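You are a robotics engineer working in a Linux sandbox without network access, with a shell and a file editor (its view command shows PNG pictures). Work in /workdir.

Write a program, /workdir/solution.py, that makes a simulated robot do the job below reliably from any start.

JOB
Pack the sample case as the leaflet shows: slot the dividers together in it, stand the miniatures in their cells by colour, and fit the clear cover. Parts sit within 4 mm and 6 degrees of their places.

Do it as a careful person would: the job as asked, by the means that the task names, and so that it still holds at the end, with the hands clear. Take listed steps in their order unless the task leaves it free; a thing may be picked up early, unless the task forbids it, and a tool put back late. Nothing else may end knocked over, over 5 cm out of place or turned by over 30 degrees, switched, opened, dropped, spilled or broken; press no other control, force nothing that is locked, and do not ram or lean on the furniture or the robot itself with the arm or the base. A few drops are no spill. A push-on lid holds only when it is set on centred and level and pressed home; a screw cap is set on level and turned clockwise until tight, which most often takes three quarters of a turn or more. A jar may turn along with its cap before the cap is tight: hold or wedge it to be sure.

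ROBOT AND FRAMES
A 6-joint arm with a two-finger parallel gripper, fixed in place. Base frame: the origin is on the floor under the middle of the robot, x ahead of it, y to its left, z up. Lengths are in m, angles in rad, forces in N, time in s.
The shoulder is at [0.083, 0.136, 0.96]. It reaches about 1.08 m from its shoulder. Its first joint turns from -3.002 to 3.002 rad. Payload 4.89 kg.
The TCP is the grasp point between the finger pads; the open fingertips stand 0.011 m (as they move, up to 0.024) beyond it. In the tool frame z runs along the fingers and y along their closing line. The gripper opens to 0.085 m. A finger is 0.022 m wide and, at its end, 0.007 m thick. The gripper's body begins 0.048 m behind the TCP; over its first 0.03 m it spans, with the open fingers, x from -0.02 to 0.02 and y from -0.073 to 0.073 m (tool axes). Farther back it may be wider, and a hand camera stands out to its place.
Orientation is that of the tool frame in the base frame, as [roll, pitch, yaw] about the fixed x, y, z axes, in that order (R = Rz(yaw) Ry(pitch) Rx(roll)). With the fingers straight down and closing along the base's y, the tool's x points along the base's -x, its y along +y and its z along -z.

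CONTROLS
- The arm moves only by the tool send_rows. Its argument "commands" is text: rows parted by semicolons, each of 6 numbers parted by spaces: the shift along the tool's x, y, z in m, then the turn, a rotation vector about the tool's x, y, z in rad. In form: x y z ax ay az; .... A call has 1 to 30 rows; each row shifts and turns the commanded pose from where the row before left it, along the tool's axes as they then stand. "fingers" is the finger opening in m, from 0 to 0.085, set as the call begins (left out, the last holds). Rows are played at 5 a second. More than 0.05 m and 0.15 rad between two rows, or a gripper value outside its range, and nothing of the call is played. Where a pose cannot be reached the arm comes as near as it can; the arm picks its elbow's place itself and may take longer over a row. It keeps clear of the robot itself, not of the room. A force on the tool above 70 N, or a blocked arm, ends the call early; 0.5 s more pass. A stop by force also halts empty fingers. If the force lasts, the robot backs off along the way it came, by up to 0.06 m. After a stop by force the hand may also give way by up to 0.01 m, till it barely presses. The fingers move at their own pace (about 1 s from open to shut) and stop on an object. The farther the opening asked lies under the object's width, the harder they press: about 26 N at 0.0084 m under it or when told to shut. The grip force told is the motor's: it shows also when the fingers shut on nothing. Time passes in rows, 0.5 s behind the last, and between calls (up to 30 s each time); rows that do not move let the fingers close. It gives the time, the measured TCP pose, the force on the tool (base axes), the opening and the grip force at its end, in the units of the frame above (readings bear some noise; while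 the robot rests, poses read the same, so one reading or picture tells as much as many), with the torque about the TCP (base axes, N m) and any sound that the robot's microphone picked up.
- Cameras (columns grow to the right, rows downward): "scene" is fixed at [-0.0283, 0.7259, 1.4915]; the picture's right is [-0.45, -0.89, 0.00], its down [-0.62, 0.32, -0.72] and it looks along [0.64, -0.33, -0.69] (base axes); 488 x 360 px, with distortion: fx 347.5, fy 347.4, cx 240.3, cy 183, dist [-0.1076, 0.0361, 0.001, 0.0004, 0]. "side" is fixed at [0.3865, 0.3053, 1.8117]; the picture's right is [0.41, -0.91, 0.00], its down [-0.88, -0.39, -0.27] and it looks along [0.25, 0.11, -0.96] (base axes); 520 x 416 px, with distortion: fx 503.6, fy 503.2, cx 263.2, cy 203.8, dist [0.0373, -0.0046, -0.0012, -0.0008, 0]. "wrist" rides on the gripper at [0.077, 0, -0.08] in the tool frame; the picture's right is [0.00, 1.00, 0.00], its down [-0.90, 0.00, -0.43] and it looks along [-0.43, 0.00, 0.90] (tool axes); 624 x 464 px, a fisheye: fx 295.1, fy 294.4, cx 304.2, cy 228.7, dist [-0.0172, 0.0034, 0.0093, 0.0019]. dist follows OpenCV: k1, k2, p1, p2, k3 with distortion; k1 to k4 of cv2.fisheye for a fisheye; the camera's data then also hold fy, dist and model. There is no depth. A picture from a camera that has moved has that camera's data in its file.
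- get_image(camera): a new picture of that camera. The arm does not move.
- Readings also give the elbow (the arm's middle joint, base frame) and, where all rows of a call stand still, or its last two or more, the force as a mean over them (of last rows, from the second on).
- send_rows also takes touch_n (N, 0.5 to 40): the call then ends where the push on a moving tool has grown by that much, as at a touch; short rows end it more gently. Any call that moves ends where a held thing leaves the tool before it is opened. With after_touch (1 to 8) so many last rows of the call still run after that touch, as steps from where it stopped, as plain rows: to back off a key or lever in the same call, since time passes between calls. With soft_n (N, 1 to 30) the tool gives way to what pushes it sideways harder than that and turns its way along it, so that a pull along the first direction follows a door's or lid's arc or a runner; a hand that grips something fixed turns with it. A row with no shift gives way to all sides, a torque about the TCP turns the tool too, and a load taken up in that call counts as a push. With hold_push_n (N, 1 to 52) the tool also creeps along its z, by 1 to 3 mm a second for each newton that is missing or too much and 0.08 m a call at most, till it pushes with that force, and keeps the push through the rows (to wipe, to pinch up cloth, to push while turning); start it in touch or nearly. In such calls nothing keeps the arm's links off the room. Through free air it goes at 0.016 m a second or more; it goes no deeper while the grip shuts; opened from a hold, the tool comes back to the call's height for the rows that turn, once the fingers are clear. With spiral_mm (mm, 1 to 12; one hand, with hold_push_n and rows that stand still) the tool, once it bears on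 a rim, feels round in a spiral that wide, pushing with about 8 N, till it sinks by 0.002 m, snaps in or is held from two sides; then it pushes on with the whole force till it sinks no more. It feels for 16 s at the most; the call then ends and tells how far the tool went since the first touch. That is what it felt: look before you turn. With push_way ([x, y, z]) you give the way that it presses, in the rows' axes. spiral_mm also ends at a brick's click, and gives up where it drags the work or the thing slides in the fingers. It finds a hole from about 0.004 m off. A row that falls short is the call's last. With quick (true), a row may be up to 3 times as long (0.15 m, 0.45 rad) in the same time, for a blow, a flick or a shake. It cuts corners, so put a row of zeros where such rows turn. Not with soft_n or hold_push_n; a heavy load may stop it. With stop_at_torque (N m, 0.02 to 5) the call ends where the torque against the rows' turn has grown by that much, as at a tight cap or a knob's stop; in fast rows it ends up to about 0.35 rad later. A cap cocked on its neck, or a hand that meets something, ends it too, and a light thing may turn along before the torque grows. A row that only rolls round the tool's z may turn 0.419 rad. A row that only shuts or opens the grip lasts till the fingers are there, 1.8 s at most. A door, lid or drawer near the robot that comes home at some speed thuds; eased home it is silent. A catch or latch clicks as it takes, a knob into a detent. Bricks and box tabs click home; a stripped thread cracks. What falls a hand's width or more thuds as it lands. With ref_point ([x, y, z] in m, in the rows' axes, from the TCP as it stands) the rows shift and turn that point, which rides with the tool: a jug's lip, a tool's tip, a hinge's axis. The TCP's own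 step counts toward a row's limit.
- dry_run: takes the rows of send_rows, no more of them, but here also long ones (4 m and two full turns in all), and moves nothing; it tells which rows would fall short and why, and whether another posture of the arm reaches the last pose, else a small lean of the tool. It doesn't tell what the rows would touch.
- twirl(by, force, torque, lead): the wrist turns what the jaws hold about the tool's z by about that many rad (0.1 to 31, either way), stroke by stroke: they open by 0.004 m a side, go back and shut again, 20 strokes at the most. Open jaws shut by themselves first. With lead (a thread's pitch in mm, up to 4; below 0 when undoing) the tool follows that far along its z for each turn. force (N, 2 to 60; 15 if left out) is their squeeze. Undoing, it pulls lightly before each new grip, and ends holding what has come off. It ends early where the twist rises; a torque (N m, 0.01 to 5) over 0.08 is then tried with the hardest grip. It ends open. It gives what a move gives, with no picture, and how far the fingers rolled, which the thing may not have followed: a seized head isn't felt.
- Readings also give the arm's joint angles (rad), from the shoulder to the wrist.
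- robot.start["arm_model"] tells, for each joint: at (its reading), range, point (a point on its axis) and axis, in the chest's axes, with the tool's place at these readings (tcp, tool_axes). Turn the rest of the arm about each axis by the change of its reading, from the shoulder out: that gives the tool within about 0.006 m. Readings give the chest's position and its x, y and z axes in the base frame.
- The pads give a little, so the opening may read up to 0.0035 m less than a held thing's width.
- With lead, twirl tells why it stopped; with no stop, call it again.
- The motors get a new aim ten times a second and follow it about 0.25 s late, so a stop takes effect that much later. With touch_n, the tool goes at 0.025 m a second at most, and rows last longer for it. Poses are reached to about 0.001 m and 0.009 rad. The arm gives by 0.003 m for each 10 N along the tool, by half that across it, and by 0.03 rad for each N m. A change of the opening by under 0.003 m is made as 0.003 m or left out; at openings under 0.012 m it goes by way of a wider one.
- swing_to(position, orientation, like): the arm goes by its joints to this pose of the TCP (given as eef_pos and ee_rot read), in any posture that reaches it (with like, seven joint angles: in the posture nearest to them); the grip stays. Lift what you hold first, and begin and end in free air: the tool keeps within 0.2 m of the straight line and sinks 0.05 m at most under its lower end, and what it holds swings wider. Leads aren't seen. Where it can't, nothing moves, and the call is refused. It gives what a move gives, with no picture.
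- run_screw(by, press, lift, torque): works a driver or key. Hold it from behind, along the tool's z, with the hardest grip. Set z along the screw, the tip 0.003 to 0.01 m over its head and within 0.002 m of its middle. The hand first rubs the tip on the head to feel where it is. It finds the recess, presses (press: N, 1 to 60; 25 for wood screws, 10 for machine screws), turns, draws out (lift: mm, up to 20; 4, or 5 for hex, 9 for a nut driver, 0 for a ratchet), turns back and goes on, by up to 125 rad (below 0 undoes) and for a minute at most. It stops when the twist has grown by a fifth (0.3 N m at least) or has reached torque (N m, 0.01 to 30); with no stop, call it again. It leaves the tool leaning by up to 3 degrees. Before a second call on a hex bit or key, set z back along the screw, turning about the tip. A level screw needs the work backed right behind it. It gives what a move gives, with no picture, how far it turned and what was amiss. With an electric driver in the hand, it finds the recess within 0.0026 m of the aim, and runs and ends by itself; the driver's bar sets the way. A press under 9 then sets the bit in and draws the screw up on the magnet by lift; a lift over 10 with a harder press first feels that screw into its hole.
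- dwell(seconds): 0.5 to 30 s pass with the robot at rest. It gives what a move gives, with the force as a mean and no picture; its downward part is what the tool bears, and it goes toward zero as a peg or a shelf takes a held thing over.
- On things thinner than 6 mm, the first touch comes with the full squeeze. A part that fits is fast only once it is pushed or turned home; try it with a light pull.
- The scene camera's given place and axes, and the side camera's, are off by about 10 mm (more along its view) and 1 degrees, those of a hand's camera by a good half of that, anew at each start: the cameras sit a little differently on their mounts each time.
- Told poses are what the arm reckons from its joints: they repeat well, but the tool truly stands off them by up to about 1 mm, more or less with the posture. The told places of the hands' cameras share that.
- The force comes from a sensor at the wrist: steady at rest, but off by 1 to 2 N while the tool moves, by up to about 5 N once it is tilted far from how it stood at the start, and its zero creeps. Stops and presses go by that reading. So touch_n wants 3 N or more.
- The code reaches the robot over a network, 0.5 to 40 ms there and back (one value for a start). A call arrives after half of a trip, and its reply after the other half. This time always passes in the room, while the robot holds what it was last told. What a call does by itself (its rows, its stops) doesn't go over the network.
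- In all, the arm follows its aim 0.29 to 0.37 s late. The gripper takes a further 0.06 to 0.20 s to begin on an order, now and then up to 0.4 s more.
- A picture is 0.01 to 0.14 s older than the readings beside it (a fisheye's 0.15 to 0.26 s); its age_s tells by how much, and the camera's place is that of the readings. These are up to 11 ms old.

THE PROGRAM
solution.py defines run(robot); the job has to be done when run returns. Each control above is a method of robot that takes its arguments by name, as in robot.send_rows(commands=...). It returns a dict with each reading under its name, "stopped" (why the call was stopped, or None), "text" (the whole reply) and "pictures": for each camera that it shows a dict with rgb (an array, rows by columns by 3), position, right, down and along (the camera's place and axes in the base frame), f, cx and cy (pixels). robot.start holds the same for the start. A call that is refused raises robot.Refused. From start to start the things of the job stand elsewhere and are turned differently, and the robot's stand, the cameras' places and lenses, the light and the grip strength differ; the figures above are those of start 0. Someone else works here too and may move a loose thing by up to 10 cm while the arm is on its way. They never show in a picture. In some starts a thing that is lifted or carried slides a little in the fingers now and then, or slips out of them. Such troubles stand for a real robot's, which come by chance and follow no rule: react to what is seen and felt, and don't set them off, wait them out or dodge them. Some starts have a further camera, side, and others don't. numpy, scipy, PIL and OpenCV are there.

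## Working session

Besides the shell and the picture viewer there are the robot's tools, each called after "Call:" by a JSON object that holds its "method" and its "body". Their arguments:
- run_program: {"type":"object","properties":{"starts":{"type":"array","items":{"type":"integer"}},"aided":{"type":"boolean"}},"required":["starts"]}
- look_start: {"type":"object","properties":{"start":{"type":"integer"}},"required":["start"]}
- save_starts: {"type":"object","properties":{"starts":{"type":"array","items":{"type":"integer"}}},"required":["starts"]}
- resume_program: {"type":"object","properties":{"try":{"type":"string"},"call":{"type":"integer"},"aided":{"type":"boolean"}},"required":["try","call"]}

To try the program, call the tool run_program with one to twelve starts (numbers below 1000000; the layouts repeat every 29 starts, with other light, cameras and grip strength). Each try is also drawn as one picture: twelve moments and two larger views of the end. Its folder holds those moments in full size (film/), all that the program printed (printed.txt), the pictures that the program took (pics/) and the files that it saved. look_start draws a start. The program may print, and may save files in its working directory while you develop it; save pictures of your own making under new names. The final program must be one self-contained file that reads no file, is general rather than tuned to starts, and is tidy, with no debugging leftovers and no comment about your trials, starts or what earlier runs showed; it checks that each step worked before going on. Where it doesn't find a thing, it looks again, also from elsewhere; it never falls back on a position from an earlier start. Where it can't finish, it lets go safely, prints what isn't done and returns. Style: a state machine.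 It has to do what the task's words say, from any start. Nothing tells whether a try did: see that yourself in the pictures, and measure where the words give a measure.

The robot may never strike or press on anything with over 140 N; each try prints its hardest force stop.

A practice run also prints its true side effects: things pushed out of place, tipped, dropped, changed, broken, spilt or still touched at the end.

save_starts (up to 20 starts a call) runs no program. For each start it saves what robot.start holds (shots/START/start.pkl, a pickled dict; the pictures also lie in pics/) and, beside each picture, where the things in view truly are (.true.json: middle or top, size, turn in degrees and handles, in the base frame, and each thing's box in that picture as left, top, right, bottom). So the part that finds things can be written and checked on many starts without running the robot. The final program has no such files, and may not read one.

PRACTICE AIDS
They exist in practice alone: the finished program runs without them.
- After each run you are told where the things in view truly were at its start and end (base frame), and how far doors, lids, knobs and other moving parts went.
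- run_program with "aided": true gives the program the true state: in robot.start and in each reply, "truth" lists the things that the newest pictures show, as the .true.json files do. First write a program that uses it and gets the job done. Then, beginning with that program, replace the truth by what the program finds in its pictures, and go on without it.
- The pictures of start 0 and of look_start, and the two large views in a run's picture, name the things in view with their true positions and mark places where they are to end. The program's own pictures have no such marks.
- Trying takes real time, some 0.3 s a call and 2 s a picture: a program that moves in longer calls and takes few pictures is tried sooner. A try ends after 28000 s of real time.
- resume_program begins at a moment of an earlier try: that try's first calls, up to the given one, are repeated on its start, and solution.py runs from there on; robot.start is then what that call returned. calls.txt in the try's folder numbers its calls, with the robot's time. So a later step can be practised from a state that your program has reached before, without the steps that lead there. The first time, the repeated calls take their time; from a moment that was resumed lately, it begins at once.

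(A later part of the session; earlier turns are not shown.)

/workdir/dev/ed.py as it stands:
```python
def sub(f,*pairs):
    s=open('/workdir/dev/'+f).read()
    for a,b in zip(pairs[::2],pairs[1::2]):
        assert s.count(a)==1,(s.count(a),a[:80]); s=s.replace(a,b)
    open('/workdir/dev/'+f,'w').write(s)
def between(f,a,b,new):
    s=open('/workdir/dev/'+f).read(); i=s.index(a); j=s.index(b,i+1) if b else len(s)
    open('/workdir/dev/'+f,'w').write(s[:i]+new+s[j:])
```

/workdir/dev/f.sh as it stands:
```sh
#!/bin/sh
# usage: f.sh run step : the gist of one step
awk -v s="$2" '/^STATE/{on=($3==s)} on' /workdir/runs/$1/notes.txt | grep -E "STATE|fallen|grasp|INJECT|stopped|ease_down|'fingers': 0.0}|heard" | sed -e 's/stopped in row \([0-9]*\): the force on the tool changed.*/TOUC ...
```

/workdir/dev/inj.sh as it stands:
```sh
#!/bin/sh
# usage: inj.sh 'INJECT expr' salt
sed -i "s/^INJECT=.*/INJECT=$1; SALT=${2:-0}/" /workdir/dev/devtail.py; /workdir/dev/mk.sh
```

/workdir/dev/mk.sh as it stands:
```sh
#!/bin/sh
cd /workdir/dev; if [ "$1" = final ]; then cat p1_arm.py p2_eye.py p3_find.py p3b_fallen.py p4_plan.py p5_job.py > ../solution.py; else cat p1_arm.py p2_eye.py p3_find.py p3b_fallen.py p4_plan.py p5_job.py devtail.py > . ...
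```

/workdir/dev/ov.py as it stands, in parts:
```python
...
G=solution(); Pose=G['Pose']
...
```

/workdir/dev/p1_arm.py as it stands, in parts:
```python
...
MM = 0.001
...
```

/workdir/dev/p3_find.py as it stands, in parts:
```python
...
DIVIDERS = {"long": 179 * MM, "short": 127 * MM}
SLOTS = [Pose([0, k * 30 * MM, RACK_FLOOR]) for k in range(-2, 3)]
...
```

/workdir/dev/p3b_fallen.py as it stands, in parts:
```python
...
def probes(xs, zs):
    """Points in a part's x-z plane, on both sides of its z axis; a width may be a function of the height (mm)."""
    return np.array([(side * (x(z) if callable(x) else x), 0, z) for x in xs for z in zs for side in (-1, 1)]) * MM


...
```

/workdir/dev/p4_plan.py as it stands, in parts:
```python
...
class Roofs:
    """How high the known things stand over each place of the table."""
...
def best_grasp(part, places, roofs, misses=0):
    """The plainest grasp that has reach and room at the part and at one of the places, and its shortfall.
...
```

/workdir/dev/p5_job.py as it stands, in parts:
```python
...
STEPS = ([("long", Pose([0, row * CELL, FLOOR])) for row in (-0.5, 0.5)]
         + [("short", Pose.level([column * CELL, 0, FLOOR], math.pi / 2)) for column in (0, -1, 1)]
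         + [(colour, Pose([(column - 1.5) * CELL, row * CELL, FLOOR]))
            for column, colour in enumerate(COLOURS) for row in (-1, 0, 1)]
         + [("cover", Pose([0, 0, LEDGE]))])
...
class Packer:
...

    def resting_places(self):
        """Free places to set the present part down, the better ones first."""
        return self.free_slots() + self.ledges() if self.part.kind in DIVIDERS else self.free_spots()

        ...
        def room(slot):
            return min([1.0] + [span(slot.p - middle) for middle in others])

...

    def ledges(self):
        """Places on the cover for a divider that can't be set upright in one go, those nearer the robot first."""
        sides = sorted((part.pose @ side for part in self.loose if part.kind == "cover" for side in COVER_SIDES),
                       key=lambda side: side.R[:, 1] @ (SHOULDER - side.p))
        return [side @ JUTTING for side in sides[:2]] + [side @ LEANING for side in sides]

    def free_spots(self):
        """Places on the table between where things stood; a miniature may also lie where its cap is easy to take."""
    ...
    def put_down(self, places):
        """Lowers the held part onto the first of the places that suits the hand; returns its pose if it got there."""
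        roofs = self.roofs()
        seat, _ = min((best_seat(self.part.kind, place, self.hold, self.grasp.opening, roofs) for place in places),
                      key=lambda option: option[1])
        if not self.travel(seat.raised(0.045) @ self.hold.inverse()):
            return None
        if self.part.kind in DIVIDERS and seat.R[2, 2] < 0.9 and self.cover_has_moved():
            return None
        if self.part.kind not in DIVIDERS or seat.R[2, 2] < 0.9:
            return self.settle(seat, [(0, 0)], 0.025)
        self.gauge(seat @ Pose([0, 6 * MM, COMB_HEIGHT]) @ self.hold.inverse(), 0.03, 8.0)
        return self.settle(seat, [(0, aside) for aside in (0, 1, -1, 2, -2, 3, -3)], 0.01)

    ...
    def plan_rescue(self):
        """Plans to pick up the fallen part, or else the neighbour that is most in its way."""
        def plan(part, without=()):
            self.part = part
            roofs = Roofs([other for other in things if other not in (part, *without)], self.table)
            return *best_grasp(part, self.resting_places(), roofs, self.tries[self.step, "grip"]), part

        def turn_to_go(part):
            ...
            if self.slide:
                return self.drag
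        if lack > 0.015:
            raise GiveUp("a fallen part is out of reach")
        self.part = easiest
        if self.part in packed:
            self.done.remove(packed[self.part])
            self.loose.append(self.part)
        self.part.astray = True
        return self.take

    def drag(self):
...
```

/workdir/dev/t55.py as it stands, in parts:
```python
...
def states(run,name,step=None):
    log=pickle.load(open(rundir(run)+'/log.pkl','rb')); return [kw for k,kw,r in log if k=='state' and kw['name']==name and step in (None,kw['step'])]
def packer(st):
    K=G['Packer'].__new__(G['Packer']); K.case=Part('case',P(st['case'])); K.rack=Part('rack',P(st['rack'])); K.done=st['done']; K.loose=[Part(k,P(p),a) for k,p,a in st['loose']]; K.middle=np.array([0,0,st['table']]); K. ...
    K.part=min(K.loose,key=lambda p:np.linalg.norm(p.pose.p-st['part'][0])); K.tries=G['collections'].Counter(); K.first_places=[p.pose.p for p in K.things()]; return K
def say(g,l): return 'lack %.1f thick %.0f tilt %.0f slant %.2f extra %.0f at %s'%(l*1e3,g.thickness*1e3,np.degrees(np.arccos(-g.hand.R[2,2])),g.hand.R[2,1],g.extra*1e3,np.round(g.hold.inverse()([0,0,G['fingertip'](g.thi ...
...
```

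```bash
cd /workdir/dev; ./f.sh 035_start85 1 | cut -c1-200 | head -70
```

```text
@choose @size_up_divider  fallen long 0.69 [983. 347. 754.] tilt 128
@size_up_divider  fallen long 0.69 [984. 347. 754.] tilt 129
@plan_rescue  grasp lack 0.0 thick 3 tilt 20 phi 180 slant -0.35 extra 45 at [ 0. -0. 16.]
@take  #28 t200 1 {'fingers': 0.0} [986.7 349.9 781.9] F [-0.32 0.45 0.75] w8.5 
@choose @size_up_divider  fallen long 0.86 [995. 357. 741.] tilt 92
@plan_rescue  grasp lack 7.9 thick 44 tilt 42 phi 95 slant -0.09 extra 0 at [-87. -4. 22.]
 grasp lack 7.9 thick 44 tilt 42 phi 95 slant -0.09 extra 0 at [-87. -4. 22.]
 grasp lack 23.3 thick 44 tilt 43 phi 100 slant -0.21 extra 0 at [-65. -2. 21.]
 grasp lack 75.6 thick 44 tilt 32 phi 102 slant -0.21 extra 0 at [-83. 0. 22.]
 grasp lack 5.6 thick 44 tilt 42 phi 95 slant -0.09 extra 0 at [-87. -4. 22.]
@drag  #46 t256 5 t6.0 [985.7 349.1 766.3] F [-1.1 -0.4 -0.8] w50.4 TOUCH r5
 ease_down -> 0.8 mm
@size_up_divider  fallen long 0.85 [965. 386. 741.] tilt 92
@plan_rescue  grasp lack 5.5 thick 44 tilt 42 phi 95 slant -0.09 extra 0 at [87. 4. 22.]
 grasp lack 5.5 thick 44 tilt 42 phi 95 slant -0.09 extra 0 at [87. 4. 22.]
@take  #63 t308 9 t5.0 [895.4 459. 764.9] F [-1. 1.9 -1. ] w53.3 TOUCH r9
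@choose @size_up_divider  fallen long 0.87 [965. 386. 741.] tilt 91
@plan_rescue  grasp lack 5.6 thick 44 tilt 42 phi 95 slant -0.10 extra 0 at [-87. -4. 22.]
 grasp lack 5.6 thick 44 tilt 42 phi 95 slant -0.10 extra 0 at [-87. -4. 22.]
 grasp lack 17.2 thick 44 tilt 42 phi 95 slant -0.10 extra 0 at [-87. -4. 22.]
 grasp lack 104.2 thick 3 tilt 61 phi 30 slant 0.83 extra 50 at [ 0. 0. 20.]
 grasp lack 104.2 thick 3 tilt 61 phi 30 slant 0.83 extra 50 at [ 0. 0. 20.]
 grasp lack 18.4 thick 44 tilt 32 phi 102 slant -0.22 extra 0 at [-83. 0. 22.]
 grasp lack 1.2 thick 44 tilt 15 phi 90 slant -0.02 extra 0 at [-84. -1. 22.]
 grasp lack 5.9 thick 44 tilt 16 phi 97 slant 0.10 extra 0 at [-83. 1. 22.]
 grasp lack 1.0 thick 44 tilt 1 phi 90 slant -0.02 extra 0 at [-84. 1. 22.]
@drag  #81 t366 5 t6.0 [943.3 400.3 765.6] F [-1.1 -0.5 0.6] w50.4 TOUCH r5
 ease_down -> 0.4 mm
@size_up_divider  fallen long 0.88 [944. 407. 741.] tilt 91
@plan_rescue  grasp lack 1.8 thick 44 tilt 42 phi 90 slant 0.02 extra 0 at [26. 6. 22.]
@take  #99 t417 1 {'fingers': 0.0} [913.5 434.7 763.8] F [-0.53 3.28 1.65] w43.9 
@set_aside @set_aside @set_aside  ease_down -> -4.5 mm
@choose @size_up_divider  fallen long 0.86 [759. 84. 813.] tilt 90
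@plan_rescue  grasp lack 0.0 thick 3 tilt 60 phi 15 slant -0.85 extra 45 at [83. 0. 38.]
@take  #128 t484 1 {'fingers': 0.0} [676. 123.7 839.7] F [-1.73 0.91 -4.55] w3.6 
@set_aside  #133 t494 16 t8.0 [893.8 385. 822.5] F [0. 0.7 1. ] w3.2 TOUCH r8
 #136 t497 5 t6.0 [898. 388.5 822.6] F [-0.4 -0.2 0. ] w3.2 TOUCH r5
 ease_down -> 15.4 mm
 #140 t502 5 t6.0 [897. 388.2 808.5] F [-0.8 0.6 0.4] w3.2 TOUCH r5
 ease_down -> 1.3 mm
@choose @approach @take  #147 t512 1 {'fingers': 0.0} [959.2 325. 780.4] F [ 1.8 2.36 -0.17] w3.2 
@carry @square_up  #153 t524 16 t20.0 [687.1 427.1 831. ] F [-0.9 0.2 0.8] w2.9 TOUCH r10
@carry @slot_in @square_up  #169 t550 16 t20.0 [687.8 427.1 830.9] F [0.2 0.3 0.2] w2.9 TOUCH r12
@carry @slot_in  #182 t569 5 t6.0 [678.5 515.2 784.7] F [-1.4 -0.3 -0.3] w2.9 TOUCH r5
 ease_down -> -0.3 mm
@press_divider  #185 t575 15 {'fingers': 0.0} [701.5 517.2 845.6] F [-0.2 -1. 0.9] w0.0 
 #187 t579 6 t8.0 [701.5 517.2 815.6] F [ 0.2 -0.9 1.3] w0.0 TOUCH r6
 ease_down -> -0.1 mm
@choose 
```

```bash
cd /workdir/dev; sed -i 's/^STOP=.*/STOP=99/; s/^ONLY=.*/ONLY=True/; s/^ROWS=.*/ROWS=11/' devtail.py; ./inj.sh '[(range(0,5),3)]' 21; head -12 devtail.py; cp p4_plan.py /workdir/tmp/p4_plan_v035.py; cp p5_job.py /workdir/tmp/p5_job_v035.py
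```

```text
2058 ../solution.py


# ======== development only
import pickle, time, traceback
INJECT=[(range(0,5),3)]; SALT=21
STOP=99
ROWS=11
GATHER=False
ONLY=True
_first=[]
np.set_printoptions(suppress=True,linewidth=200,precision=2)
_notes=open('notes.txt','a')
```

Call:
{"method": "run_program", "body": {"starts": [27,33,44,51,60,72], "aided": true}}

```text
start 27: the program ran to its end; ended at 586 s after 322 calls; force stops 0; side effects: none; picture: runs/036_start27/film.png
truly, at the start (base frame, m): sample case middle [0.682, 0.494, 0.767], turned -175.0 degrees; long divider middle [0.94, 0.304, 0.768], turned -45.0 degrees; long divider middle [0.962, 0.326, 0.768], turned -45.0 degrees; short divider middle [0.877, 0.241, 0.768], turned -45.0 degrees; short divider middle [0.898, 0.262, 0.768], turned -45.0 degrees; short divider middle [0.919, 0.283, 0.768], turned -45.0 degrees; red miniature middle [0.44, 0.679, 0.789], turned -64.0 degrees; red miniature middle [0.304, 0.658, 0.789], turned -139.0 degrees; red miniature middle [0.5, 0.638, 0.789], turned 60.0 degrees; blue miniature middle [0.38, 0.54, 0.789], turned -153.0 degrees; blue miniature middle [0.304, 0.557, 0.789], turned -85.0 degrees; blue miniature middle [0.522, 0.572, 0.789], turned -62.0 degrees; green miniature middle [0.352, 0.716, 0.789], turned 7.0 degrees; green miniature middle [0.579, 0.652, 0.789], turned -107.0 degrees; green miniature middle [0.506, 0.418, 0.789], turned -64.0 degrees; white miniature middle [0.588, 0.817, 0.789], turned 157.0 degrees
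truly, at the end (base frame, m): sample case middle [0.682, 0.494, 0.767], turned -174.0 degrees; long divider middle [0.683, 0.472, 0.77], turned 6.0 degrees; long divider middle [0.679, 0.515, 0.77], turned 6.0 degrees; short divider middle [0.961, 0.326, 0.768], turned -45.0 degrees; short divider middle [0.681, 0.494, 0.77], turned 96.0 degrees; short divider middle [0.637, 0.489, 0.77], turned 95.0 degrees; red miniature middle [0.44, 0.679, 0.789], turned -64.0 degrees; red miniature middle [0.304, 0.658, 0.789], turned -139.0 degrees; red miniature middle [0.5, 0.638, 0.789], turned 60.0 degrees; blue miniature middle [0.38, 0.54, 0.789], turned -153.0 degrees; blue miniature middle [0.304, 0.557, 0.789], turned -85.0 degrees; blue miniature middle [0.522, 0.572, 0.789], turned -62.0 degrees; green miniature middle [0.352, 0.716, 0.789], turned 7.0 degrees; green miniature middle [0.579, 0.652, 0.789], turned -107.0 degrees; green miniature middle [0.506, 0.418, 0.789], turned -64.0 degrees; white miniature middle [0.588, 0.817, 0.789], turned 157.0 degrees
drops {0: 0.26, 1: 0.27, 3: 0.24}
Cannot finish: STOP
Not in place: short divider, red miniature, red miniature, red miniature, blue miniature, blue miniature, blue miniature, green miniature, green miniature, green miniature, white miniature, white miniature, white miniature, cover
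MB 361 calls 322 pics 59 real 455 repeats {'approach0': 2, 'take0': 3, 'carry0': 3, 'choose0': 3, 'size_up_divider0': 2, 'set_aside0': 2, 'approach1': 2, 'take1': 3, 'carry1': 3, 'choose1': 3, 'size_up_divider1': 2, 'carry2': 2, 'approach3': 2, 'take3': 3, 'carry3': 3, 'choose3': 3}

start 33: the program ran to its end; ended at 755 s after 385 calls; force stops 0; side effects: none; picture: runs/036_start33/film.png
truly, at the start (base frame, m): sample case middle [0.654, 0.435, 0.767], turned -99.0 degrees; long divider middle [0.87, 0.304, 0.768], turned -45.0 degrees; long divider middle [0.891, 0.326, 0.768], turned -45.0 degrees; short divider middle [0.806, 0.241, 0.768], turned -45.0 degrees; short divider middle [0.827, 0.262, 0.768], turned -45.0 degrees; short divider middle [0.848, 0.283, 0.768], turned -45.0 degrees; red miniature middle [0.435, 0.623, 0.789], turned -122.0 degrees; red miniature middle [0.288, 0.667, 0.789], turned 13.0 degrees; red miniature middle [0.46, 0.54, 0.789], turned -134.0 degrees; blue miniature middle [0.232, 0.587, 0.789], turned -94.0 degrees; blue miniature middle [0.309, 0.487, 0.789], turned -40.0 degrees; blue miniature middle [0.515, 0.659, 0.789], turned -79.0 degrees; green miniature middle [0.414, 0.717, 0.789], turned 19.0 degrees; green miniature middle [0.565, 0.576, 0.789], turned 71.0 degrees; green miniature middle [0.48, 0.372, 0.789], turned -53.0 degrees; white miniature middle [0.524, 0.735, 0.789], turned -137.0 degrees
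truly, at the end (base frame, m): sample case middle [0.656, 0.437, 0.767], turned -99.0 degrees; long divider middle [0.633, 0.441, 0.77], turned -99.0 degrees; long divider middle [0.677, 0.434, 0.77], turned 81.0 degrees; short divider middle [0.805, 0.24, 0.768], turned -45.0 degrees; short divider middle [0.655, 0.438, 0.77], turned -9.0 degrees; short divider middle [0.662, 0.481, 0.77], turned 171.0 degrees; red miniature middle [0.435, 0.623, 0.789], turned -122.0 degrees; red miniature middle [0.288, 0.667, 0.789], turned 13.0 degrees; red miniature middle [0.46, 0.54, 0.789], turned -134.0 degrees; blue miniature middle [0.232, 0.587, 0.789], turned -94.0 degrees; blue miniature middle [0.309, 0.487, 0.789], turned -40.0 degrees; blue miniature middle [0.515, 0.659, 0.789], turned -79.0 degrees; green miniature middle [0.414, 0.717, 0.789], turned 19.0 degrees; green miniature middle [0.565, 0.576, 0.789], turned 71.0 degrees; green miniature middle [0.48, 0.372, 0.789], turned -53.0 degrees; white miniature middle [0.524, 0.735, 0.789], turned -137.0 degrees
drops {0: 0.32, 1: 0.38, 3: 0.25}
Cannot finish: STOP
Not in place: short divider, red miniature, red miniature, red miniature, blue miniature, blue miniature, blue miniature, green miniature, green miniature, green miniature, white miniature, white miniature, white miniature, cover
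MB 409 calls 385 pics 79 real 584 repeats {'approach0': 2, 'take0': 4, 'carry0': 3, 'choose0': 4, 'size_up_divider0': 3, 'plan_rescue0': 2, 'set_aside0': 2, 'approach1': 2, 'take1': 3, 'carry1': 3, 'choose1': 3, 'size_up_divider1': 2, 'carry2': 2, 'approach3': 2, 'take3': 5, 'carry3': 3, 'choose3': 5, 'size_up_divider3': 3, 'plan_rescue3': 3, 'set_aside3': 3}

start 44: the program ran to its end; ended at 1158 s after 482 calls; force stops 0; side effects: none; picture: runs/036_start44/film.png
truly, at the start (base frame, m): sample case middle [0.648, 0.486, 0.767], turned -44.0 degrees; long divider middle [0.905, 0.41, 0.768], turned -45.0 degrees; long divider middle [0.926, 0.431, 0.768], turned -45.0 degrees; short divider middle [0.841, 0.346, 0.768], turned -45.0 degrees; short divider middle [0.863, 0.368, 0.768], turned -45.0 degrees; short divider middle [0.884, 0.389, 0.768], turned -45.0 degrees; red miniature middle [0.447, 0.859, 0.789], turned 71.0 degrees; red miniature middle [0.352, 0.738, 0.789], turned 44.0 degrees; red miniature middle [0.493, 0.568, 0.789], turned 93.0 degrees; blue miniature middle [0.22, 0.723, 0.789], turned -120.0 degrees; blue miniature middle [0.316, 0.662, 0.789], turned 180.0 degrees; blue miniature middle [0.53, 0.781, 0.789], turned -31.0 degrees; green miniature middle [0.264, 0.793, 0.789], turned -147.0 degrees; green miniature middle [0.632, 0.691, 0.789], turned 95.0 degrees; green miniature middle [0.535, 0.705, 0.789], turned -130.0 degrees; white miniature middle [0.479, 0.952, 0.789], turned 132.0 degrees
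truly, at the end (base frame, m): sample case middle [0.648, 0.486, 0.767], turned -44.0 degrees; long divider middle [0.906, 0.416, 0.763], turned -46.0 degrees; long divider middle [0.926, 0.431, 0.768], turned -46.0 degrees; short divider middle [0.841, 0.346, 0.768], turned -45.0 degrees; short divider middle [0.863, 0.368, 0.768], turned -45.0 degrees; short divider middle [0.885, 0.388, 0.768], turned -45.0 degrees; red miniature middle [0.447, 0.859, 0.789], turned 71.0 degrees; red miniature middle [0.352, 0.738, 0.789], turned 44.0 degrees; red miniature middle [0.493, 0.568, 0.789], turned 93.0 degrees; blue miniature middle [0.22, 0.723, 0.789], turned -120.0 degrees; blue miniature middle [0.316, 0.662, 0.789], turned 180.0 degrees; blue miniature middle [0.53, 0.781, 0.789], turned -31.0 degrees; green miniature middle [0.264, 0.793, 0.789], turned -147.0 degrees; green miniature middle [0.632, 0.691, 0.789], turned 95.0 degrees; green miniature middle [0.535, 0.705, 0.789], turned -130.0 degrees; white miniature middle [0.479, 0.952, 0.789], turned 132.0 degrees
drops {0: 0.31, 2: 0.36, 4: 0.36}
Cannot finish: too many tries to pick up what has fallen
Not in place: long divider, long divider, short divider, short divider, short divider, red miniature, red miniature, red miniature, blue miniature, blue miniature, blue miniature, green miniature, green miniature, green miniature, white miniature, white miniature, white miniature, cover
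MB 449 calls 482 pics 111 real 941 repeats {'take0': 16, 'choose0': 16, 'size_up_divider0': 17, 'plan_rescue0': 15, 'set_aside0': 15}

start 51: the program ran to its end; ended at 1360 s after 740 calls; force stops 0; side effects: none; picture: runs/036_start51/film.png
truly, at the start (base frame, m): sample case middle [0.577, 0.393, 0.767], turned -137.0 degrees; long divider middle [0.795, 0.309, 0.768], turned -45.0 degrees; long divider middle [0.82, 0.326, 0.768], turned -45.0 degrees; short divider middle [0.735, 0.241, 0.768], turned -45.0 degrees; short divider middle [0.757, 0.262, 0.768], turned -45.0 degrees; short divider middle [0.778, 0.283, 0.768], turned -45.0 degrees; red miniature middle [0.339, 0.639, 0.789], turned -49.0 degrees; red miniature middle [0.187, 0.681, 0.789], turned -131.0 degrees; red miniature middle [0.429, 0.526, 0.789], turned -48.0 degrees; blue miniature middle [0.217, 0.598, 0.789], turned 14.0 degrees; blue miniature middle [0.316, 0.438, 0.789], turned -21.0 degrees; blue miniature middle [0.363, 0.574, 0.789], turned 150.0 degrees; green miniature middle [0.38, 0.71, 0.789], turned -130.0 degrees; green miniature middle [0.496, 0.632, 0.789], turned -150.0 degrees; green miniature middle [0.411, 0.355, 0.789], turned 160.0 degrees; white miniature middle [0.421, 0.832, 0.789], turned -164.0 degrees
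truly, at the end (base frame, m): sample case middle [0.577, 0.393, 0.767], turned -137.0 degrees; long divider middle [0.562, 0.409, 0.77], turned 42.0 degrees; long divider middle [0.592, 0.377, 0.77], turned 43.0 degrees; short divider middle [0.745, 0.251, 0.776], turned -45.0 degrees; short divider middle [0.757, 0.263, 0.768], turned -45.0 degrees; short divider middle [0.82, 0.326, 0.768], turned -45.0 degrees; red miniature middle [0.339, 0.639, 0.789], turned -49.0 degrees; red miniature middle [0.187, 0.681, 0.789], turned -131.0 degrees; red miniature middle [0.429, 0.526, 0.789], turned -48.0 degrees; blue miniature middle [0.217, 0.598, 0.789], turned 14.0 degrees; blue miniature middle [0.316, 0.438, 0.789], turned -21.0 degrees; blue miniature middle [0.363, 0.574, 0.789], turned 150.0 degrees; green miniature middle [0.38, 0.71, 0.789], turned -130.0 degrees; green miniature middle [0.496, 0.632, 0.789], turned -150.0 degrees; green miniature middle [0.411, 0.355, 0.789], turned 160.0 degrees; white miniature middle [0.421, 0.832, 0.789], turned -164.0 degrees
drops {1: 0.4, 2: 0.24, 3: 0.25}
Cannot finish: too many tries to find a free place
Not in place: short divider, short divider, short divider, red miniature, red miniature, red miniature, blue miniature, blue miniature, blue miniature, green miniature, green miniature, green miniature, white miniature, white miniature, white miniature, cover
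MB 453 calls 740 pics 118 real 1096 repeats {'carry0': 2, 'approach1': 2, 'take1': 3, 'carry1': 3, 'choose1': 3, 'size_up_divider1': 3, 'take2': 14, 'choose2': 13, 'size_up_divider2': 13, 'plan_rescue2': 13, 'set_aside2': 21}

start 60: the program ran to its end; ended at 895 s after 454 calls; force stops 0; side effects: none; picture: runs/036_start60/film.png
truly, at the start (base frame, m): sample case middle [0.611, 0.4, 0.767], turned -69.0 degrees; long divider middle [0.868, 0.305, 0.768], turned -45.0 degrees; long divider middle [0.891, 0.326, 0.768], turned -45.0 degrees; short divider middle [0.806, 0.241, 0.768], turned -45.0 degrees; short divider middle [0.827, 0.262, 0.768], turned -45.0 degrees; short divider middle [0.848, 0.283, 0.768], turned -45.0 degrees; red miniature middle [0.394, 0.634, 0.789], turned -21.0 degrees; red miniature middle [0.279, 0.593, 0.789], turned 111.0 degrees; red miniature middle [0.491, 0.54, 0.789], turned -93.0 degrees; blue miniature middle [0.238, 0.648, 0.789], turned -97.0 degrees; blue miniature middle [0.326, 0.446, 0.789], turned -9.0 degrees; blue miniature middle [0.521, 0.73, 0.789], turned -153.0 degrees; green miniature middle [0.363, 0.706, 0.789], turned 154.0 degrees; green miniature middle [0.544, 0.597, 0.789], turned -50.0 degrees; green miniature middle [0.448, 0.478, 0.789], turned -15.0 degrees; white miniature middle [0.438, 0.825, 0.789], turned 29.0 degrees
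truly, at the end (base frame, m): sample case middle [0.61, 0.398, 0.767], turned -69.0 degrees; long divider middle [0.59, 0.39, 0.77], turned 111.0 degrees; long divider middle [0.631, 0.406, 0.77], turned 111.0 degrees; short divider middle [0.626, 0.357, 0.77], turned 21.0 degrees; short divider middle [0.61, 0.398, 0.77], turned 21.0 degrees; short divider middle [0.594, 0.439, 0.77], turned 21.0 degrees; red miniature middle [0.394, 0.634, 0.789], turned -21.0 degrees; red miniature middle [0.279, 0.593, 0.789], turned 111.0 degrees; red miniature middle [0.491, 0.54, 0.789], turned -93.0 degrees; blue miniature middle [0.238, 0.648, 0.789], turned -97.0 degrees; blue miniature middle [0.326, 0.446, 0.789], turned -9.0 degrees; blue miniature middle [0.521, 0.73, 0.789], turned -153.0 degrees; green miniature middle [0.363, 0.706, 0.789], turned 154.0 degrees; green miniature middle [0.544, 0.597, 0.789], turned -50.0 degrees; green miniature middle [0.448, 0.478, 0.789], turned -15.0 degrees; white miniature middle [0.438, 0.825, 0.789], turned 29.0 degrees
drops {0: 0.3, 2: 0.36, 4: 0.19}
Cannot finish: STOP
Not in place: red miniature, red miniature, red miniature, blue miniature, blue miniature, blue miniature, green miniature, green miniature, green miniature, white miniature, white miniature, white miniature, cover
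MB 410 calls 454 pics 83 real 667 repeats {'approach0': 2, 'take0': 5, 'carry0': 3, 'recover0': 2, 'choose0': 5, 'size_up_divider0': 4, 'plan_rescue0': 3, 'set_aside0': 5, 'carry1': 2, 'approach2': 2, 'take2': 3, 'carry2': 3, 'choose2': 3, 'size_up_divider2': 2, 'set_aside2': 2, 'carry3': 2, 'approach4': 2, 'take4': 4, 'carry4': 3, 'choose4': 4, 'size_up_divider4': 2, 'plan_rescue4': 2, 'set_aside4': 2}

start 72: the program ran to its end; ended at 580 s after 315 calls; force stops 0; side effects: none; picture: runs/036_start72/film.png
truly, at the start (base frame, m): sample case middle [0.59, 0.408, 0.767], turned -66.0 degrees; long divider middle [0.834, 0.269, 0.768], turned -45.0 degrees; long divider middle [0.856, 0.29, 0.768], turned -45.0 degrees; short divider middle [0.771, 0.205, 0.768], turned -45.0 degrees; short divider middle [0.792, 0.226, 0.768], turned -45.0 degrees; short divider middle [0.813, 0.247, 0.768], turned -45.0 degrees; red miniature middle [0.361, 0.643, 0.789], turned -3.0 degrees; red miniature middle [0.227, 0.641, 0.789], turned -92.0 degrees; red miniature middle [0.45, 0.506, 0.789], turned -95.0 degrees; blue miniature middle [0.153, 0.573, 0.789], turned 118.0 degrees; blue miniature middle [0.233, 0.499, 0.789], turned -129.0 degrees; blue miniature middle [0.512, 0.668, 0.789], turned -67.0 degrees; green miniature middle [0.26, 0.703, 0.789], turned 67.0 degrees; green miniature middle [0.544, 0.584, 0.789], turned -53.0 degrees; green miniature middle [0.405, 0.568, 0.789], turned -42.0 degrees; white miniature middle [0.414, 0.781, 0.789], turned -164.0 degrees
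truly, at the end (base frame, m): sample case middle [0.589, 0.409, 0.767], turned -66.0 degrees; long divider middle [0.568, 0.4, 0.77], turned 114.0 degrees; long divider middle [0.608, 0.418, 0.77], turned 114.0 degrees; short divider middle [0.571, 0.449, 0.77], turned 24.0 degrees; short divider middle [0.589, 0.409, 0.77], turned 24.0 degrees; short divider middle [0.606, 0.368, 0.77], turned 25.0 degrees; red miniature middle [0.361, 0.643, 0.789], turned -3.0 degrees; red miniature middle [0.227, 0.641, 0.789], turned -92.0 degrees; red miniature middle [0.45, 0.506, 0.789], turned -95.0 degrees; blue miniature middle [0.153, 0.573, 0.789], turned 118.0 degrees; blue miniature middle [0.233, 0.499, 0.789], turned -129.0 degrees; blue miniature middle [0.512, 0.668, 0.789], turned -67.0 degrees; green miniature middle [0.26, 0.703, 0.789], turned 67.0 degrees; green miniature middle [0.544, 0.584, 0.789], turned -53.0 degrees; green miniature middle [0.405, 0.568, 0.789], turned -42.0 degrees; white miniature middle [0.414, 0.781, 0.789], turned -164.0 degrees
drops {1: 0.32, 3: 0.36, 4: 0.21}
Cannot finish: STOP
Not in place: red miniature, red miniature, red miniature, blue miniature, blue miniature, blue miniature, green miniature, green miniature, green miniature, white miniature, white miniature, white miniature, cover
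MB 379 calls 315 pics 56 real 449 repeats {'carry0': 2, 'approach1': 2, 'take1': 3, 'carry1': 3, 'choose1': 3, 'carry2': 2, 'approach3': 2, 'take3': 3, 'carry3': 3, 'choose3': 3, 'size_up_divider3': 2, 'approach4': 2, 'take4': 3, 'carry4': 3, 'choose4': 3}
```

```bash
cd /workdir/dev; ./f.sh 036_start44 0 | cut -c1-160 | head -50; echo ======; ./f.sh 036_start51 2 | cut -c1-160 | head -60
```

```text
@approach @take  #34 t65 1 {'fingers': 0.0} [904.3 410.6 780. ] F [-1.08 -0.22 -0.8 ] w2.9 
@carry  INJECT drop at row 3 of 14
 #38 t72 1 {'fingers': 0.0} [815.7 367.2 899.3] F [-0.91 -0.08 -1.02] w0.0 
@recover @choose @size_up_divider  fallen long 0.68 [906. 415. 766.] tilt 102 err [-0.9 -3.4 2.6] true tilt 90
@size_up_divider  fallen long 0.72 [906. 415. 764.] tilt 98 err [-0.7 -3. 1.4] true tilt 90
@plan_rescue  grasp lack 21.4 thick 44 tilt 42 phi 100 slant -0.10 extra 0 at [85. 2. 21.]
 grasp lack 0.0 thick 44 tilt 30 phi 96 slant 0.03 extra 0 at [81. -4. 23.]
 grasp lack 0.0 thick 44 tilt 30 phi 96 slant 0.03 extra 0 at [81. -4. 23.]
 grasp lack 21.4 thick 44 tilt 42 phi 100 slant -0.10 extra 0 at [85. 2. 21.]
 grasp lack 21.4 thick 44 tilt 42 phi 100 slant -0.10 extra 0 at [85. 2. 21.]
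 grasp lack 21.4 thick 44 tilt 42 phi 100 slant -0.10 extra 0 at [85. 2. 21.]
 grasp lack 17.5 thick 3 tilt 42 phi 42 slant -0.05 extra 0 at [56. 0. 33.]
@take  #66 t163 1 {'fingers': 0.0} [881.8 389.8 799.4] F [-0.47 -0.2 0.14] w2.9 
@set_aside  #71 t171 16 t8.0 [878. 386.1 815.6] F [0. 0.3 0.9] w2.9 TOUCH r7
 #74 t175 6 t6.0 [882. 389.5 815.7] F [0.3 0.3 0.7] w2.9 TOUCH r6
 ease_down -> 16.3 mm
 #77 t178 4 t6.0 [881.5 389.9 814.8] F [-0.9 0. -0.2] w2.9 TOUCH r4
 ease_down -> 15.4 mm
 #81 t183 5 t6.0 [883.5 389.9 799.2] F [-0.5 -0.4 0.8] w2.9 TOUCH r5
 ease_down -> -0.2 mm
@choose @size_up_divider  fallen long 0.74 [906. 415. 764.] tilt 92 err [-0.8 -2.9 1. ] true tilt 90
@plan_rescue  grasp lack 17.3 thick 44 tilt 42 phi 90 slant 0.04 extra 0 at [89. 6. 22.]
 grasp lack 0.0 thick 44 tilt 30 phi 90 slant 0.04 extra 0 at [22. 2. 22.]
 grasp lack 0.0 thick 44 tilt 30 phi 90 slant 0.04 extra 0 at [86. 4. 22.]
 grasp lack 17.3 thick 44 tilt 42 phi 90 slant 0.04 extra 0 at [89. 6. 22.]
 grasp lack 17.3 thick 44 tilt 42 phi 90 slant 0.04 extra 0 at [89. 6. 22.]
 grasp lack 17.3 thick 44 tilt 42 phi 90 slant 0.04 extra 0 at [89. 6. 22.]
 grasp lack 17.3 thick 3 tilt 42 phi 42 slant -0.05 extra 0 at [56. 0. 33.]
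@take  #98 t239 1 {'fingers': 0.0} [882.5 390.8 800.1] F [-0.18 0.18 0.1 ] w2.9 
@set_aside  #103 t248 16 t8.0 [877.8 385.9 816.1] F [0.3 0.7 0.8] w2.9 TOUCH r8
 #107 t253 5 t6.0 [881.4 390.3 800. ] F [0.3 0.1 0.6] w2.9 TOUCH r5
 ease_down -> -0.1 mm
@choose @size_up_divider  fallen long 0.73 [906. 415. 765.] tilt 99 err [-0.8 -2.9 1.8] true tilt 90
@plan_rescue  grasp lack 20.5 thick 44 tilt 42 phi 100 slant -0.08 extra 0 at [-85. -2. 21.]
 grasp lack 0.0 thick 44 tilt 30 phi 96 slant 0.04 extra 0 at [-81. 4. 23.]
 grasp lack 0.0 thick 44 tilt 30 phi 96 slant 0.04 extra 0 at [-81. 4. 23.]
 grasp lack 20.5 thick 44 tilt 42 phi 100 slant -0.08 extra 0 at [-85. -2. 21.]
 grasp lack 20.5 thick 44 tilt 42 phi 100 slant -0.08 extra 0 at [-85. -2. 21.]
 grasp lack 20.5 thick 44 tilt 42 phi 100 slant -0.08 extra 0 at [-85. -2. 21.]
 grasp lack 19.4 thick 3 tilt 42 phi 42 slant -0.05 extra 0 at [56. 0. 33.]
@take  #124 t302 1 {'fingers': 0.0} [881.5 390.1 800.1] F [0.04 0.08 0.18] w2.9 
@set_aside  #129 t310 16 t8.0 [877.6 385.9 816. ] F [0. 0.1 0.9] w2.9 TOUCH r8
 #133 t316 5 t6.0 [881.7 390.5 799.9] F [0.4 0.3 1.1] w2.9 TOUCH r5
 ease_down -> -0.2 mm
@choose @size_up_divider  fallen long 0.75 [906. 415. 764.] tilt 95 err [-0.8 -2.9 1.2] true tilt 90
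@plan_rescue  grasp lack 19.1 thick 44 tilt 42 phi 90 slant 0.09 extra 0 at [89. 6. 22.]
 grasp lack 0.0 thick 44 tilt 42 phi 90 slant 0.09 extra 0 at [68. 6. 22.]
 grasp lack 0.0 thick 44 tilt 42 phi 90 slant 0.09 extra 0 at [89. 6. 22.]
 grasp lack 19.1 thick 44 tilt 42 phi 90 slant 0.09 extra 0 at [89. 6. 22.]
 grasp lack 19.1 thick 44 tilt 42 phi 90 slant 0.09 extra 0 at [89. 6. 22.]
======
@approach @take  #154 t296 1 {'fingers': 0.0} [735.5 240. 780.6] F [ 0.17 -0.09 0.26] w2.9 
@carry  INJECT drop at row 2 of 12
 #158 t302 1 {'fingers': 0.0} [704.2 269.5 898.7] F [-0.22 -0.09 0.76] w0.0 
@recover @choose @size_up_divider  fallen short 0.81 [747. 251. 777.] tilt 45 err [ 1.6 -0.1 1.1] true tilt 46
@plan_rescue  grasp lack 7.2 thick 3 tilt 23 phi 0 slant 0.39 extra 33 at [58. 0. 38.]
 grasp lack 0.0 thick 3 tilt 34 phi 0 slant 0.56 extra 17 at [ 0. 0. 20.]
 grasp lack 7.2 thick 3 tilt 23 phi 0 slant 0.39 extra 33 at [58. 0. 38.]
 grasp lack 0.0 thick 3 tilt 34 phi 0 slant 0.56 extra 17 at [14. 0. 20.]
 grasp lack 18.3 thick 3 tilt 5 phi 0 slant -0.10 extra 0 at [ 0. 0. 31.]
@take  #173 t346 1 {'fingers': 0.0} [778.1 282.2 790.3] F [-0.18 0.47 0.9 ] w2.9 
@set_aside  #178 t354 16 t8.0 [816.2 321. 806.4] F [0.3 0.5 0.2] w2.9 TOUCH r7
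 #181 t358 5 t6.0 [820.7 324.7 805.9] F [0.4 0.7 0.6] w2.9 TOUCH r5
 ease_down -> 15.6 mm
 #184 t361 4 t6.0 [819.9 324.6 806.1] F [0.5 0.6 0.3] w2.9 TOUCH r4
 ease_down -> 15.8 mm
 #187 t364 4 t6.0 [821.2 325.7 806.6] F [0.7 0.4 1.5] w2.9 TOUCH r3
 ease_down -> 16.3 mm
 #190 t366 4 t6.0 [819.3 324.3 806.4] F [1. 0. 1.5] w2.9 TOUCH r3
 ease_down -> 16.1 mm
 #193 t369 4 t6.0 [822.3 326.7 806.5] F [-0.4 0.5 1.3] w2.9 TOUCH r3
 ease_down -> 16.2 mm
 #196 t372 4 t6.0 [818.4 322.7 806.5] F [0.8 0.9 0.9] w2.9 TOUCH r3
 ease_down -> 16.2 mm
 #199 t375 4 t6.0 [823. 327.2 806.8] F [0.4 1.1 1.1] w2.9 TOUCH r3
 ease_down -> 16.5 mm
@set_aside  #204 t383 16 t8.0 [795.3 300. 806.4] F [0.4 1.2 0.9] w2.9 TOUCH r7
 #207 t386 5 t6.0 [799.1 303.8 805.8] F [ 1.1 0.9 -0.3] w2.9 TOUCH r5
 ease_down -> 15.5 mm
 #210 t389 4 t6.0 [798.3 303.7 806.7] F [-0.3 -0.1 2. ] w2.9 TOUCH r3
 ease_down -> 16.4 mm
 #213 t392 4 t6.0 [800.1 304.5 806.7] F [ 0.3 -0.1 1.3] w2.9 TOUCH r4
 ease_down -> 16.4 mm
 #216 t395 4 t6.0 [797.4 302.7 806.5] F [0.4 1.1 1.5] w2.9 TOUCH r3
 ease_down -> 16.2 mm
 #219 t398 4 t6.0 [801.1 305.3 806.6] F [0.1 0.6 0.9] w2.9 TOUCH r3
 ease_down -> 16.3 mm
 #222 t400 4 t6.0 [796.6 301.5 806.6] F [ 0. -0.5 2. ] w2.9 TOUCH r3
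 ease_down -> 16.3 mm
 #225 t403 4 t6.0 [801.4 306.2 806.5] F [ 0.6 -0.1 0.3] w2.9 TOUCH r3
 ease_down -> 16.2 mm
@set_aside  #230 t412 16 t8.0 [773.9 278.7 806.6] F [0.1 0.9 1.4] w2.9 TOUCH r7
 #234 t417 5 t6.0 [777.9 283. 790.7] F [-0.2 -0.1 1.6] w2.9 TOUCH r5
 ease_down -> 0.4 mm
@choose @size_up_divider  fallen short 0.80 [746. 251. 777.] tilt 45 err [ 1.3 -0.3 0.7] true tilt 46
@plan_rescue  grasp lack 8.5 thick 3 tilt 23 phi 0 slant -0.40 extra 33 at [-58. -0. 38.]
 grasp lack 0.0 thick 3 tilt 34 phi 0 slant -0.57 extra 17 at [ 0. 0. 20.]
 grasp lack 0.0 thick 3 tilt 34 phi 0 slant -0.57 extra 17 at [ 0. 0. 28.]
 grasp lack 8.5 thick 3 tilt 23 phi 0 slant -0.40 extra 33 at [-58. -0. 38.]
 grasp lack 16.8 thick 3 tilt 5 phi 0 slant -0.10 extra 0 at [ 0. 0. 31.]
@take  #251 t464 1 {'fingers': 0.0} [777.7 282.7 780.2] F [0.59 0.76 0.71] w2.9 
@set_aside  #256 t472 16 t8.0 [773.7 278.6 796.1] F [0.4 1. 1.7] w2.9 TOUCH r7
 #260 t477 5 t6.0 [777.7 282.7 780.2] F [1.4 1.3 1.2] w2.9 TOUCH r5
 ease_down -> 0.0 mm
@choose @size_up_divider  fallen short 0.81 [746. 251. 777.] tilt 43 err [ 1.2 -0.4 0.9] true tilt 46
@plan_rescue  grasp lack 7.1 thick 3 tilt 21 phi 0 slant -0.37 extra 33 at [-58. -0. 38.]
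 grasp lack 0.0 thick 3 tilt 32 phi 0 slant -0.54 extra 17 at [ 0. 0. 20.]
 grasp lack 0.0 thick 3 tilt 32 phi 0 slant -0.54 extra 17 at [ 0. 0. 20.]
 grasp lack 7.1 thick 3 tilt 21 phi 0 slant -0.37 extra 33 at [-58. -0. 38.]
 grasp lack 18.3 thick 3 tilt 5 phi 0 slant -0.10 extra 0 at [ 0. 0. 31.]
@take  #277 t525 1 {'fingers': 0.0} [778.1 282.6 780.4] F [0.04 0.21 0.58] w2.9 
```

View /workdir/runs/036_start44/film.png

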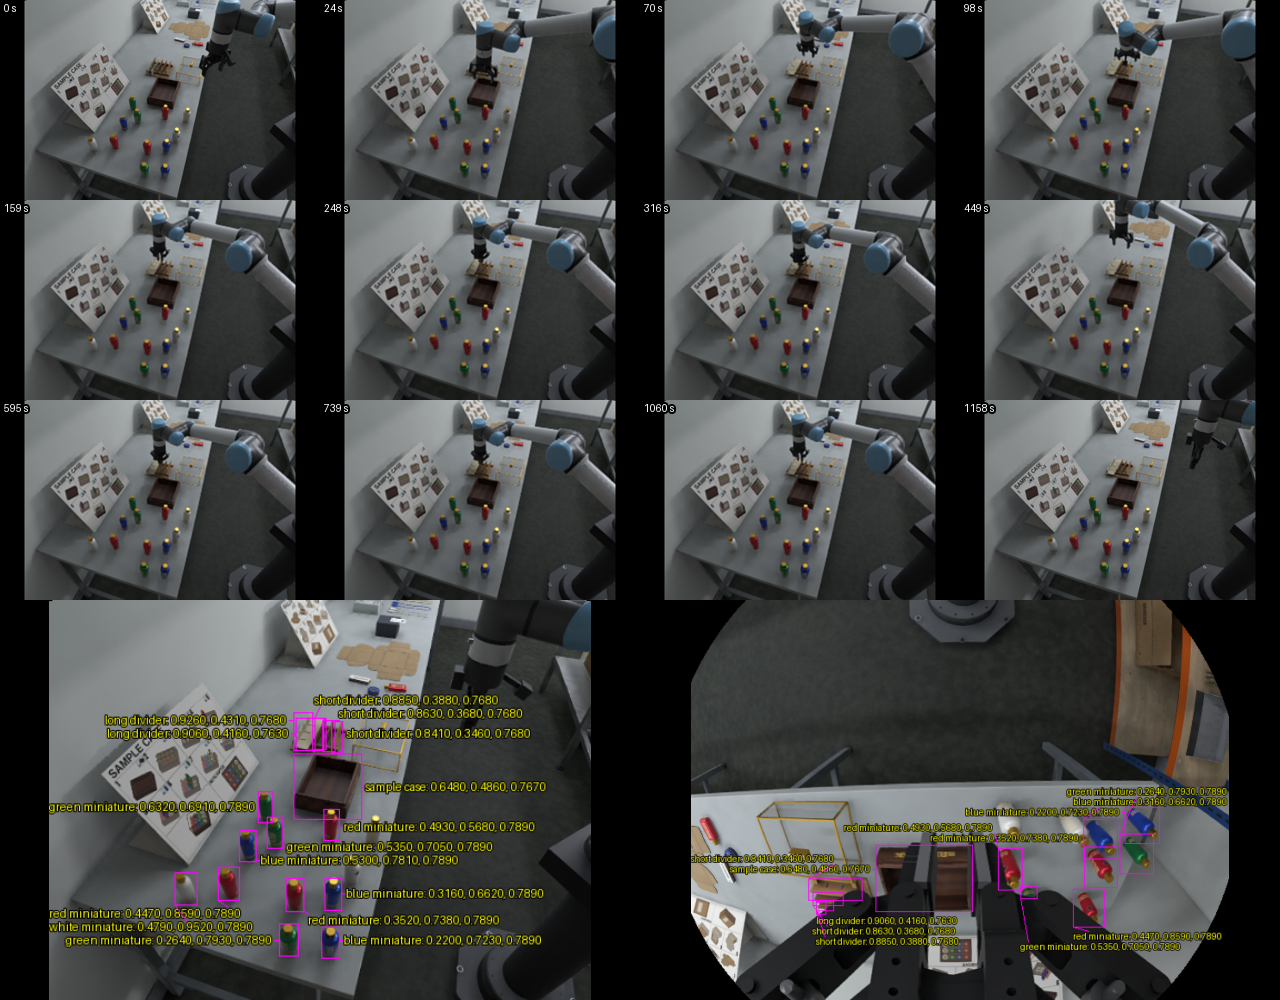

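```bash
cd /workdir/dev; grep -n "def probes" -A8 p3b_fallen.py; cat > e.py <<'E'
from ed import *
between('p5_job.py','    def resting_places(self):','    def ledges(self):','''    def is_due(self, part):
        """Whether a part is a divider that stands in the rack and can go into the case now."""
        return part.kind in DIVIDERS and part.kind == STEPS[self.step][0] and not part.astray

    def resting_places(self):
        """Free places to set the present part down, the better ones first."""
        return (self.free_slots() + self.ledges() if self.part.kind in DIVIDERS else []) or self.free_spots()

    def free_slots(self):
        """The empty slots of the rack, those with the most room first."""
        slots = [self.rack.pose @ slot for slot in SLOTS]
        roofs = Roofs([part for part in self.loose
                       if part.kind in DIVIDERS and not (part is self.part and part.astray)], self.table)
        rooms = roofs.room(np.array([slot(probes(range(0, 90, 12), [0])) for slot in slots])).min(axis=1)
        return [slots[index] for index in np.argsort(-rooms, kind="stable") if rooms[index] > 2 * MM]

''')
sub('p5_job.py','''[(0, aside) for aside in (0, 1, -1, 2, -2, 3, -3)]''','''[(0, aside / 2) for aside in sorted(range(-6, 7), key=abs)]''',
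'''            return *best_grasp(part, self.resting_places(), roofs, self.tries[self.step, "grip"]), part
''','''            places = [self.place] if self.is_due(part) else self.resting_places()
            return *best_grasp(part, places, roofs, self.tries[self.step, "grip"]), part
''','''        self.part.astray = True
        return self.take
''','''        self.part.astray = not self.is_due(self.part)
        return self.take
''')
E
python3 e.py; ./mk.sh; cat > t72.py <<'E'
from t55 import *
for run,step in (('036_start44',0),('036_start51',2)):
  for n in (0,1):
    K=packer(states(run,'plan_rescue',step)[n]); f=K.part; t=time.time()
    r=K.plan_rescue(); print(run,r.__name__,K.part.kind,K.part is f,K.part.astray,np.round(K.part.middle*1e3),say(K.grasp,0),'%.0fs'%(time.time()-t))
    if r.__name__=='drag': h,s=K.slide; print('   drag tilt %.0f'%np.degrees(np.arccos(-h.R[2,2])),'twist %.0f'%np.degrees(s.yaw),np.round((s(f.middle)-f.middle)*1e3))
    for p in K.loose:
        if p.kind in G['DIVIDERS']:
            K.part=p; g,l=G['best_grasp'](p,[K.place] if K.is_due(p) else K.resting_places(),K.roofs()); print('    ',p.kind,np.round(p.middle*1e3),say(g,l),len(K.free_slots()))
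E
python3 t72.py
```

```text
5:def probes(xs, zs):
6-    """Points in a part's x-z plane, on both sides of its z axis; a width may be a function of the height (mm)."""
7-    return np.array([(side * (x(z) if callable(x) else x), 0, z) for x in xs for z in zs for side in (-1, 1)]) * MM
8-
9-
10-def miniature_marks(colour):
11-    """Its body, its cap and, last, its base."""
12-    body, heights = "ivory" if colour == "white" else colour, range(10, 70, 11)
13-    return [(body, 0.6, probes([4, lambda z: 12.5 + z / 22], heights)),
2061 ../solution.py
036_start44 take long False False [928. 430. 768.] lack 0.0 thick 3 tilt 28 slant -0.10 extra 0 at [-3. -0. 32.] 7s
     long [928. 430. 768.] lack 0.0 thick 3 tilt 28 slant -0.10 extra 0 at [-3. -0. 32.] 0
     short [884. 388. 768.] lack 569.5 thick 3 tilt 42 slant 0.00 extra 0 at [-4. -0. 33.] 0
     short [862. 367. 768.] lack 569.5 thick 3 tilt 42 slant 0.00 extra 0 at [-8. -0. 23.] 0
     short [841. 346. 768.] lack 569.5 thick 3 tilt 42 slant 0.00 extra 0 at [-4. -0. 33.] 0
     long [906. 415. 764.] lack 21.4 thick 44 tilt 42 slant -0.10 extra 0 at [85.  2. 21.] 1
036_start44 take long False False [928. 430. 768.] lack 0.0 thick 3 tilt 28 slant -0.10 extra 0 at [-3. -0. 32.] 8s
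     long [928. 430. 768.] lack 0.0 thick 3 tilt 28 slant -0.10 extra 0 at [-3. -0. 32.] 0
     short [862. 367. 768.] lack 569.5 thick 3 tilt 42 slant 0.00 extra 0 at [-8. -0. 23.] 0
     short [841. 346. 768.] lack 569.5 thick 3 tilt 42 slant 0.00 extra 0 at [-4. -0. 33.] 0
     short [885. 389. 768.] lack 569.5 thick 3 tilt 42 slant 0.00 extra 0 at [-4. -0. 33.] 0
     long [906. 415. 764.] lack 17.3 thick 44 tilt 42 slant 0.04 extra 0 at [89.  6. 22.] 1
036_start51 take short False False [778. 282. 768.] lack 0.0 thick 3 tilt 0 slant 0.00 extra 0 at [ 0.  0. 20.] 10s
     short [778. 282. 768.] lack 0.0 thick 3 tilt 0 slant 0.00 extra 0 at [ 0.  0. 20.] 2
     short [757. 261. 768.] lack 18.3 thick 3 tilt 5 slant -0.10 extra 0 at [ 0.  0. 31.] 2
     short [747. 251. 777.] lack 7.2 thick 3 tilt 23 slant 0.39 extra 33 at [58.  0. 38.] 3
036_start51 take short False False [778. 283. 768.] lack 0.0 thick 3 tilt 0 slant 0.00 extra 0 at [ 0.  0. 11.] 10s
     short [757. 261. 768.] lack 16.8 thick 3 tilt 5 slant -0.10 extra 0 at [ 0.  0. 31.] 2
     short [778. 283. 768.] lack 0.0 thick 3 tilt 0 slant 0.00 extra 0 at [ 0.  0. 11.] 2
     short [746. 251. 777.] lack 8.5 thick 3 tilt 23 slant -0.40 extra 33 at [-58.  -0.  38.] 3
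```

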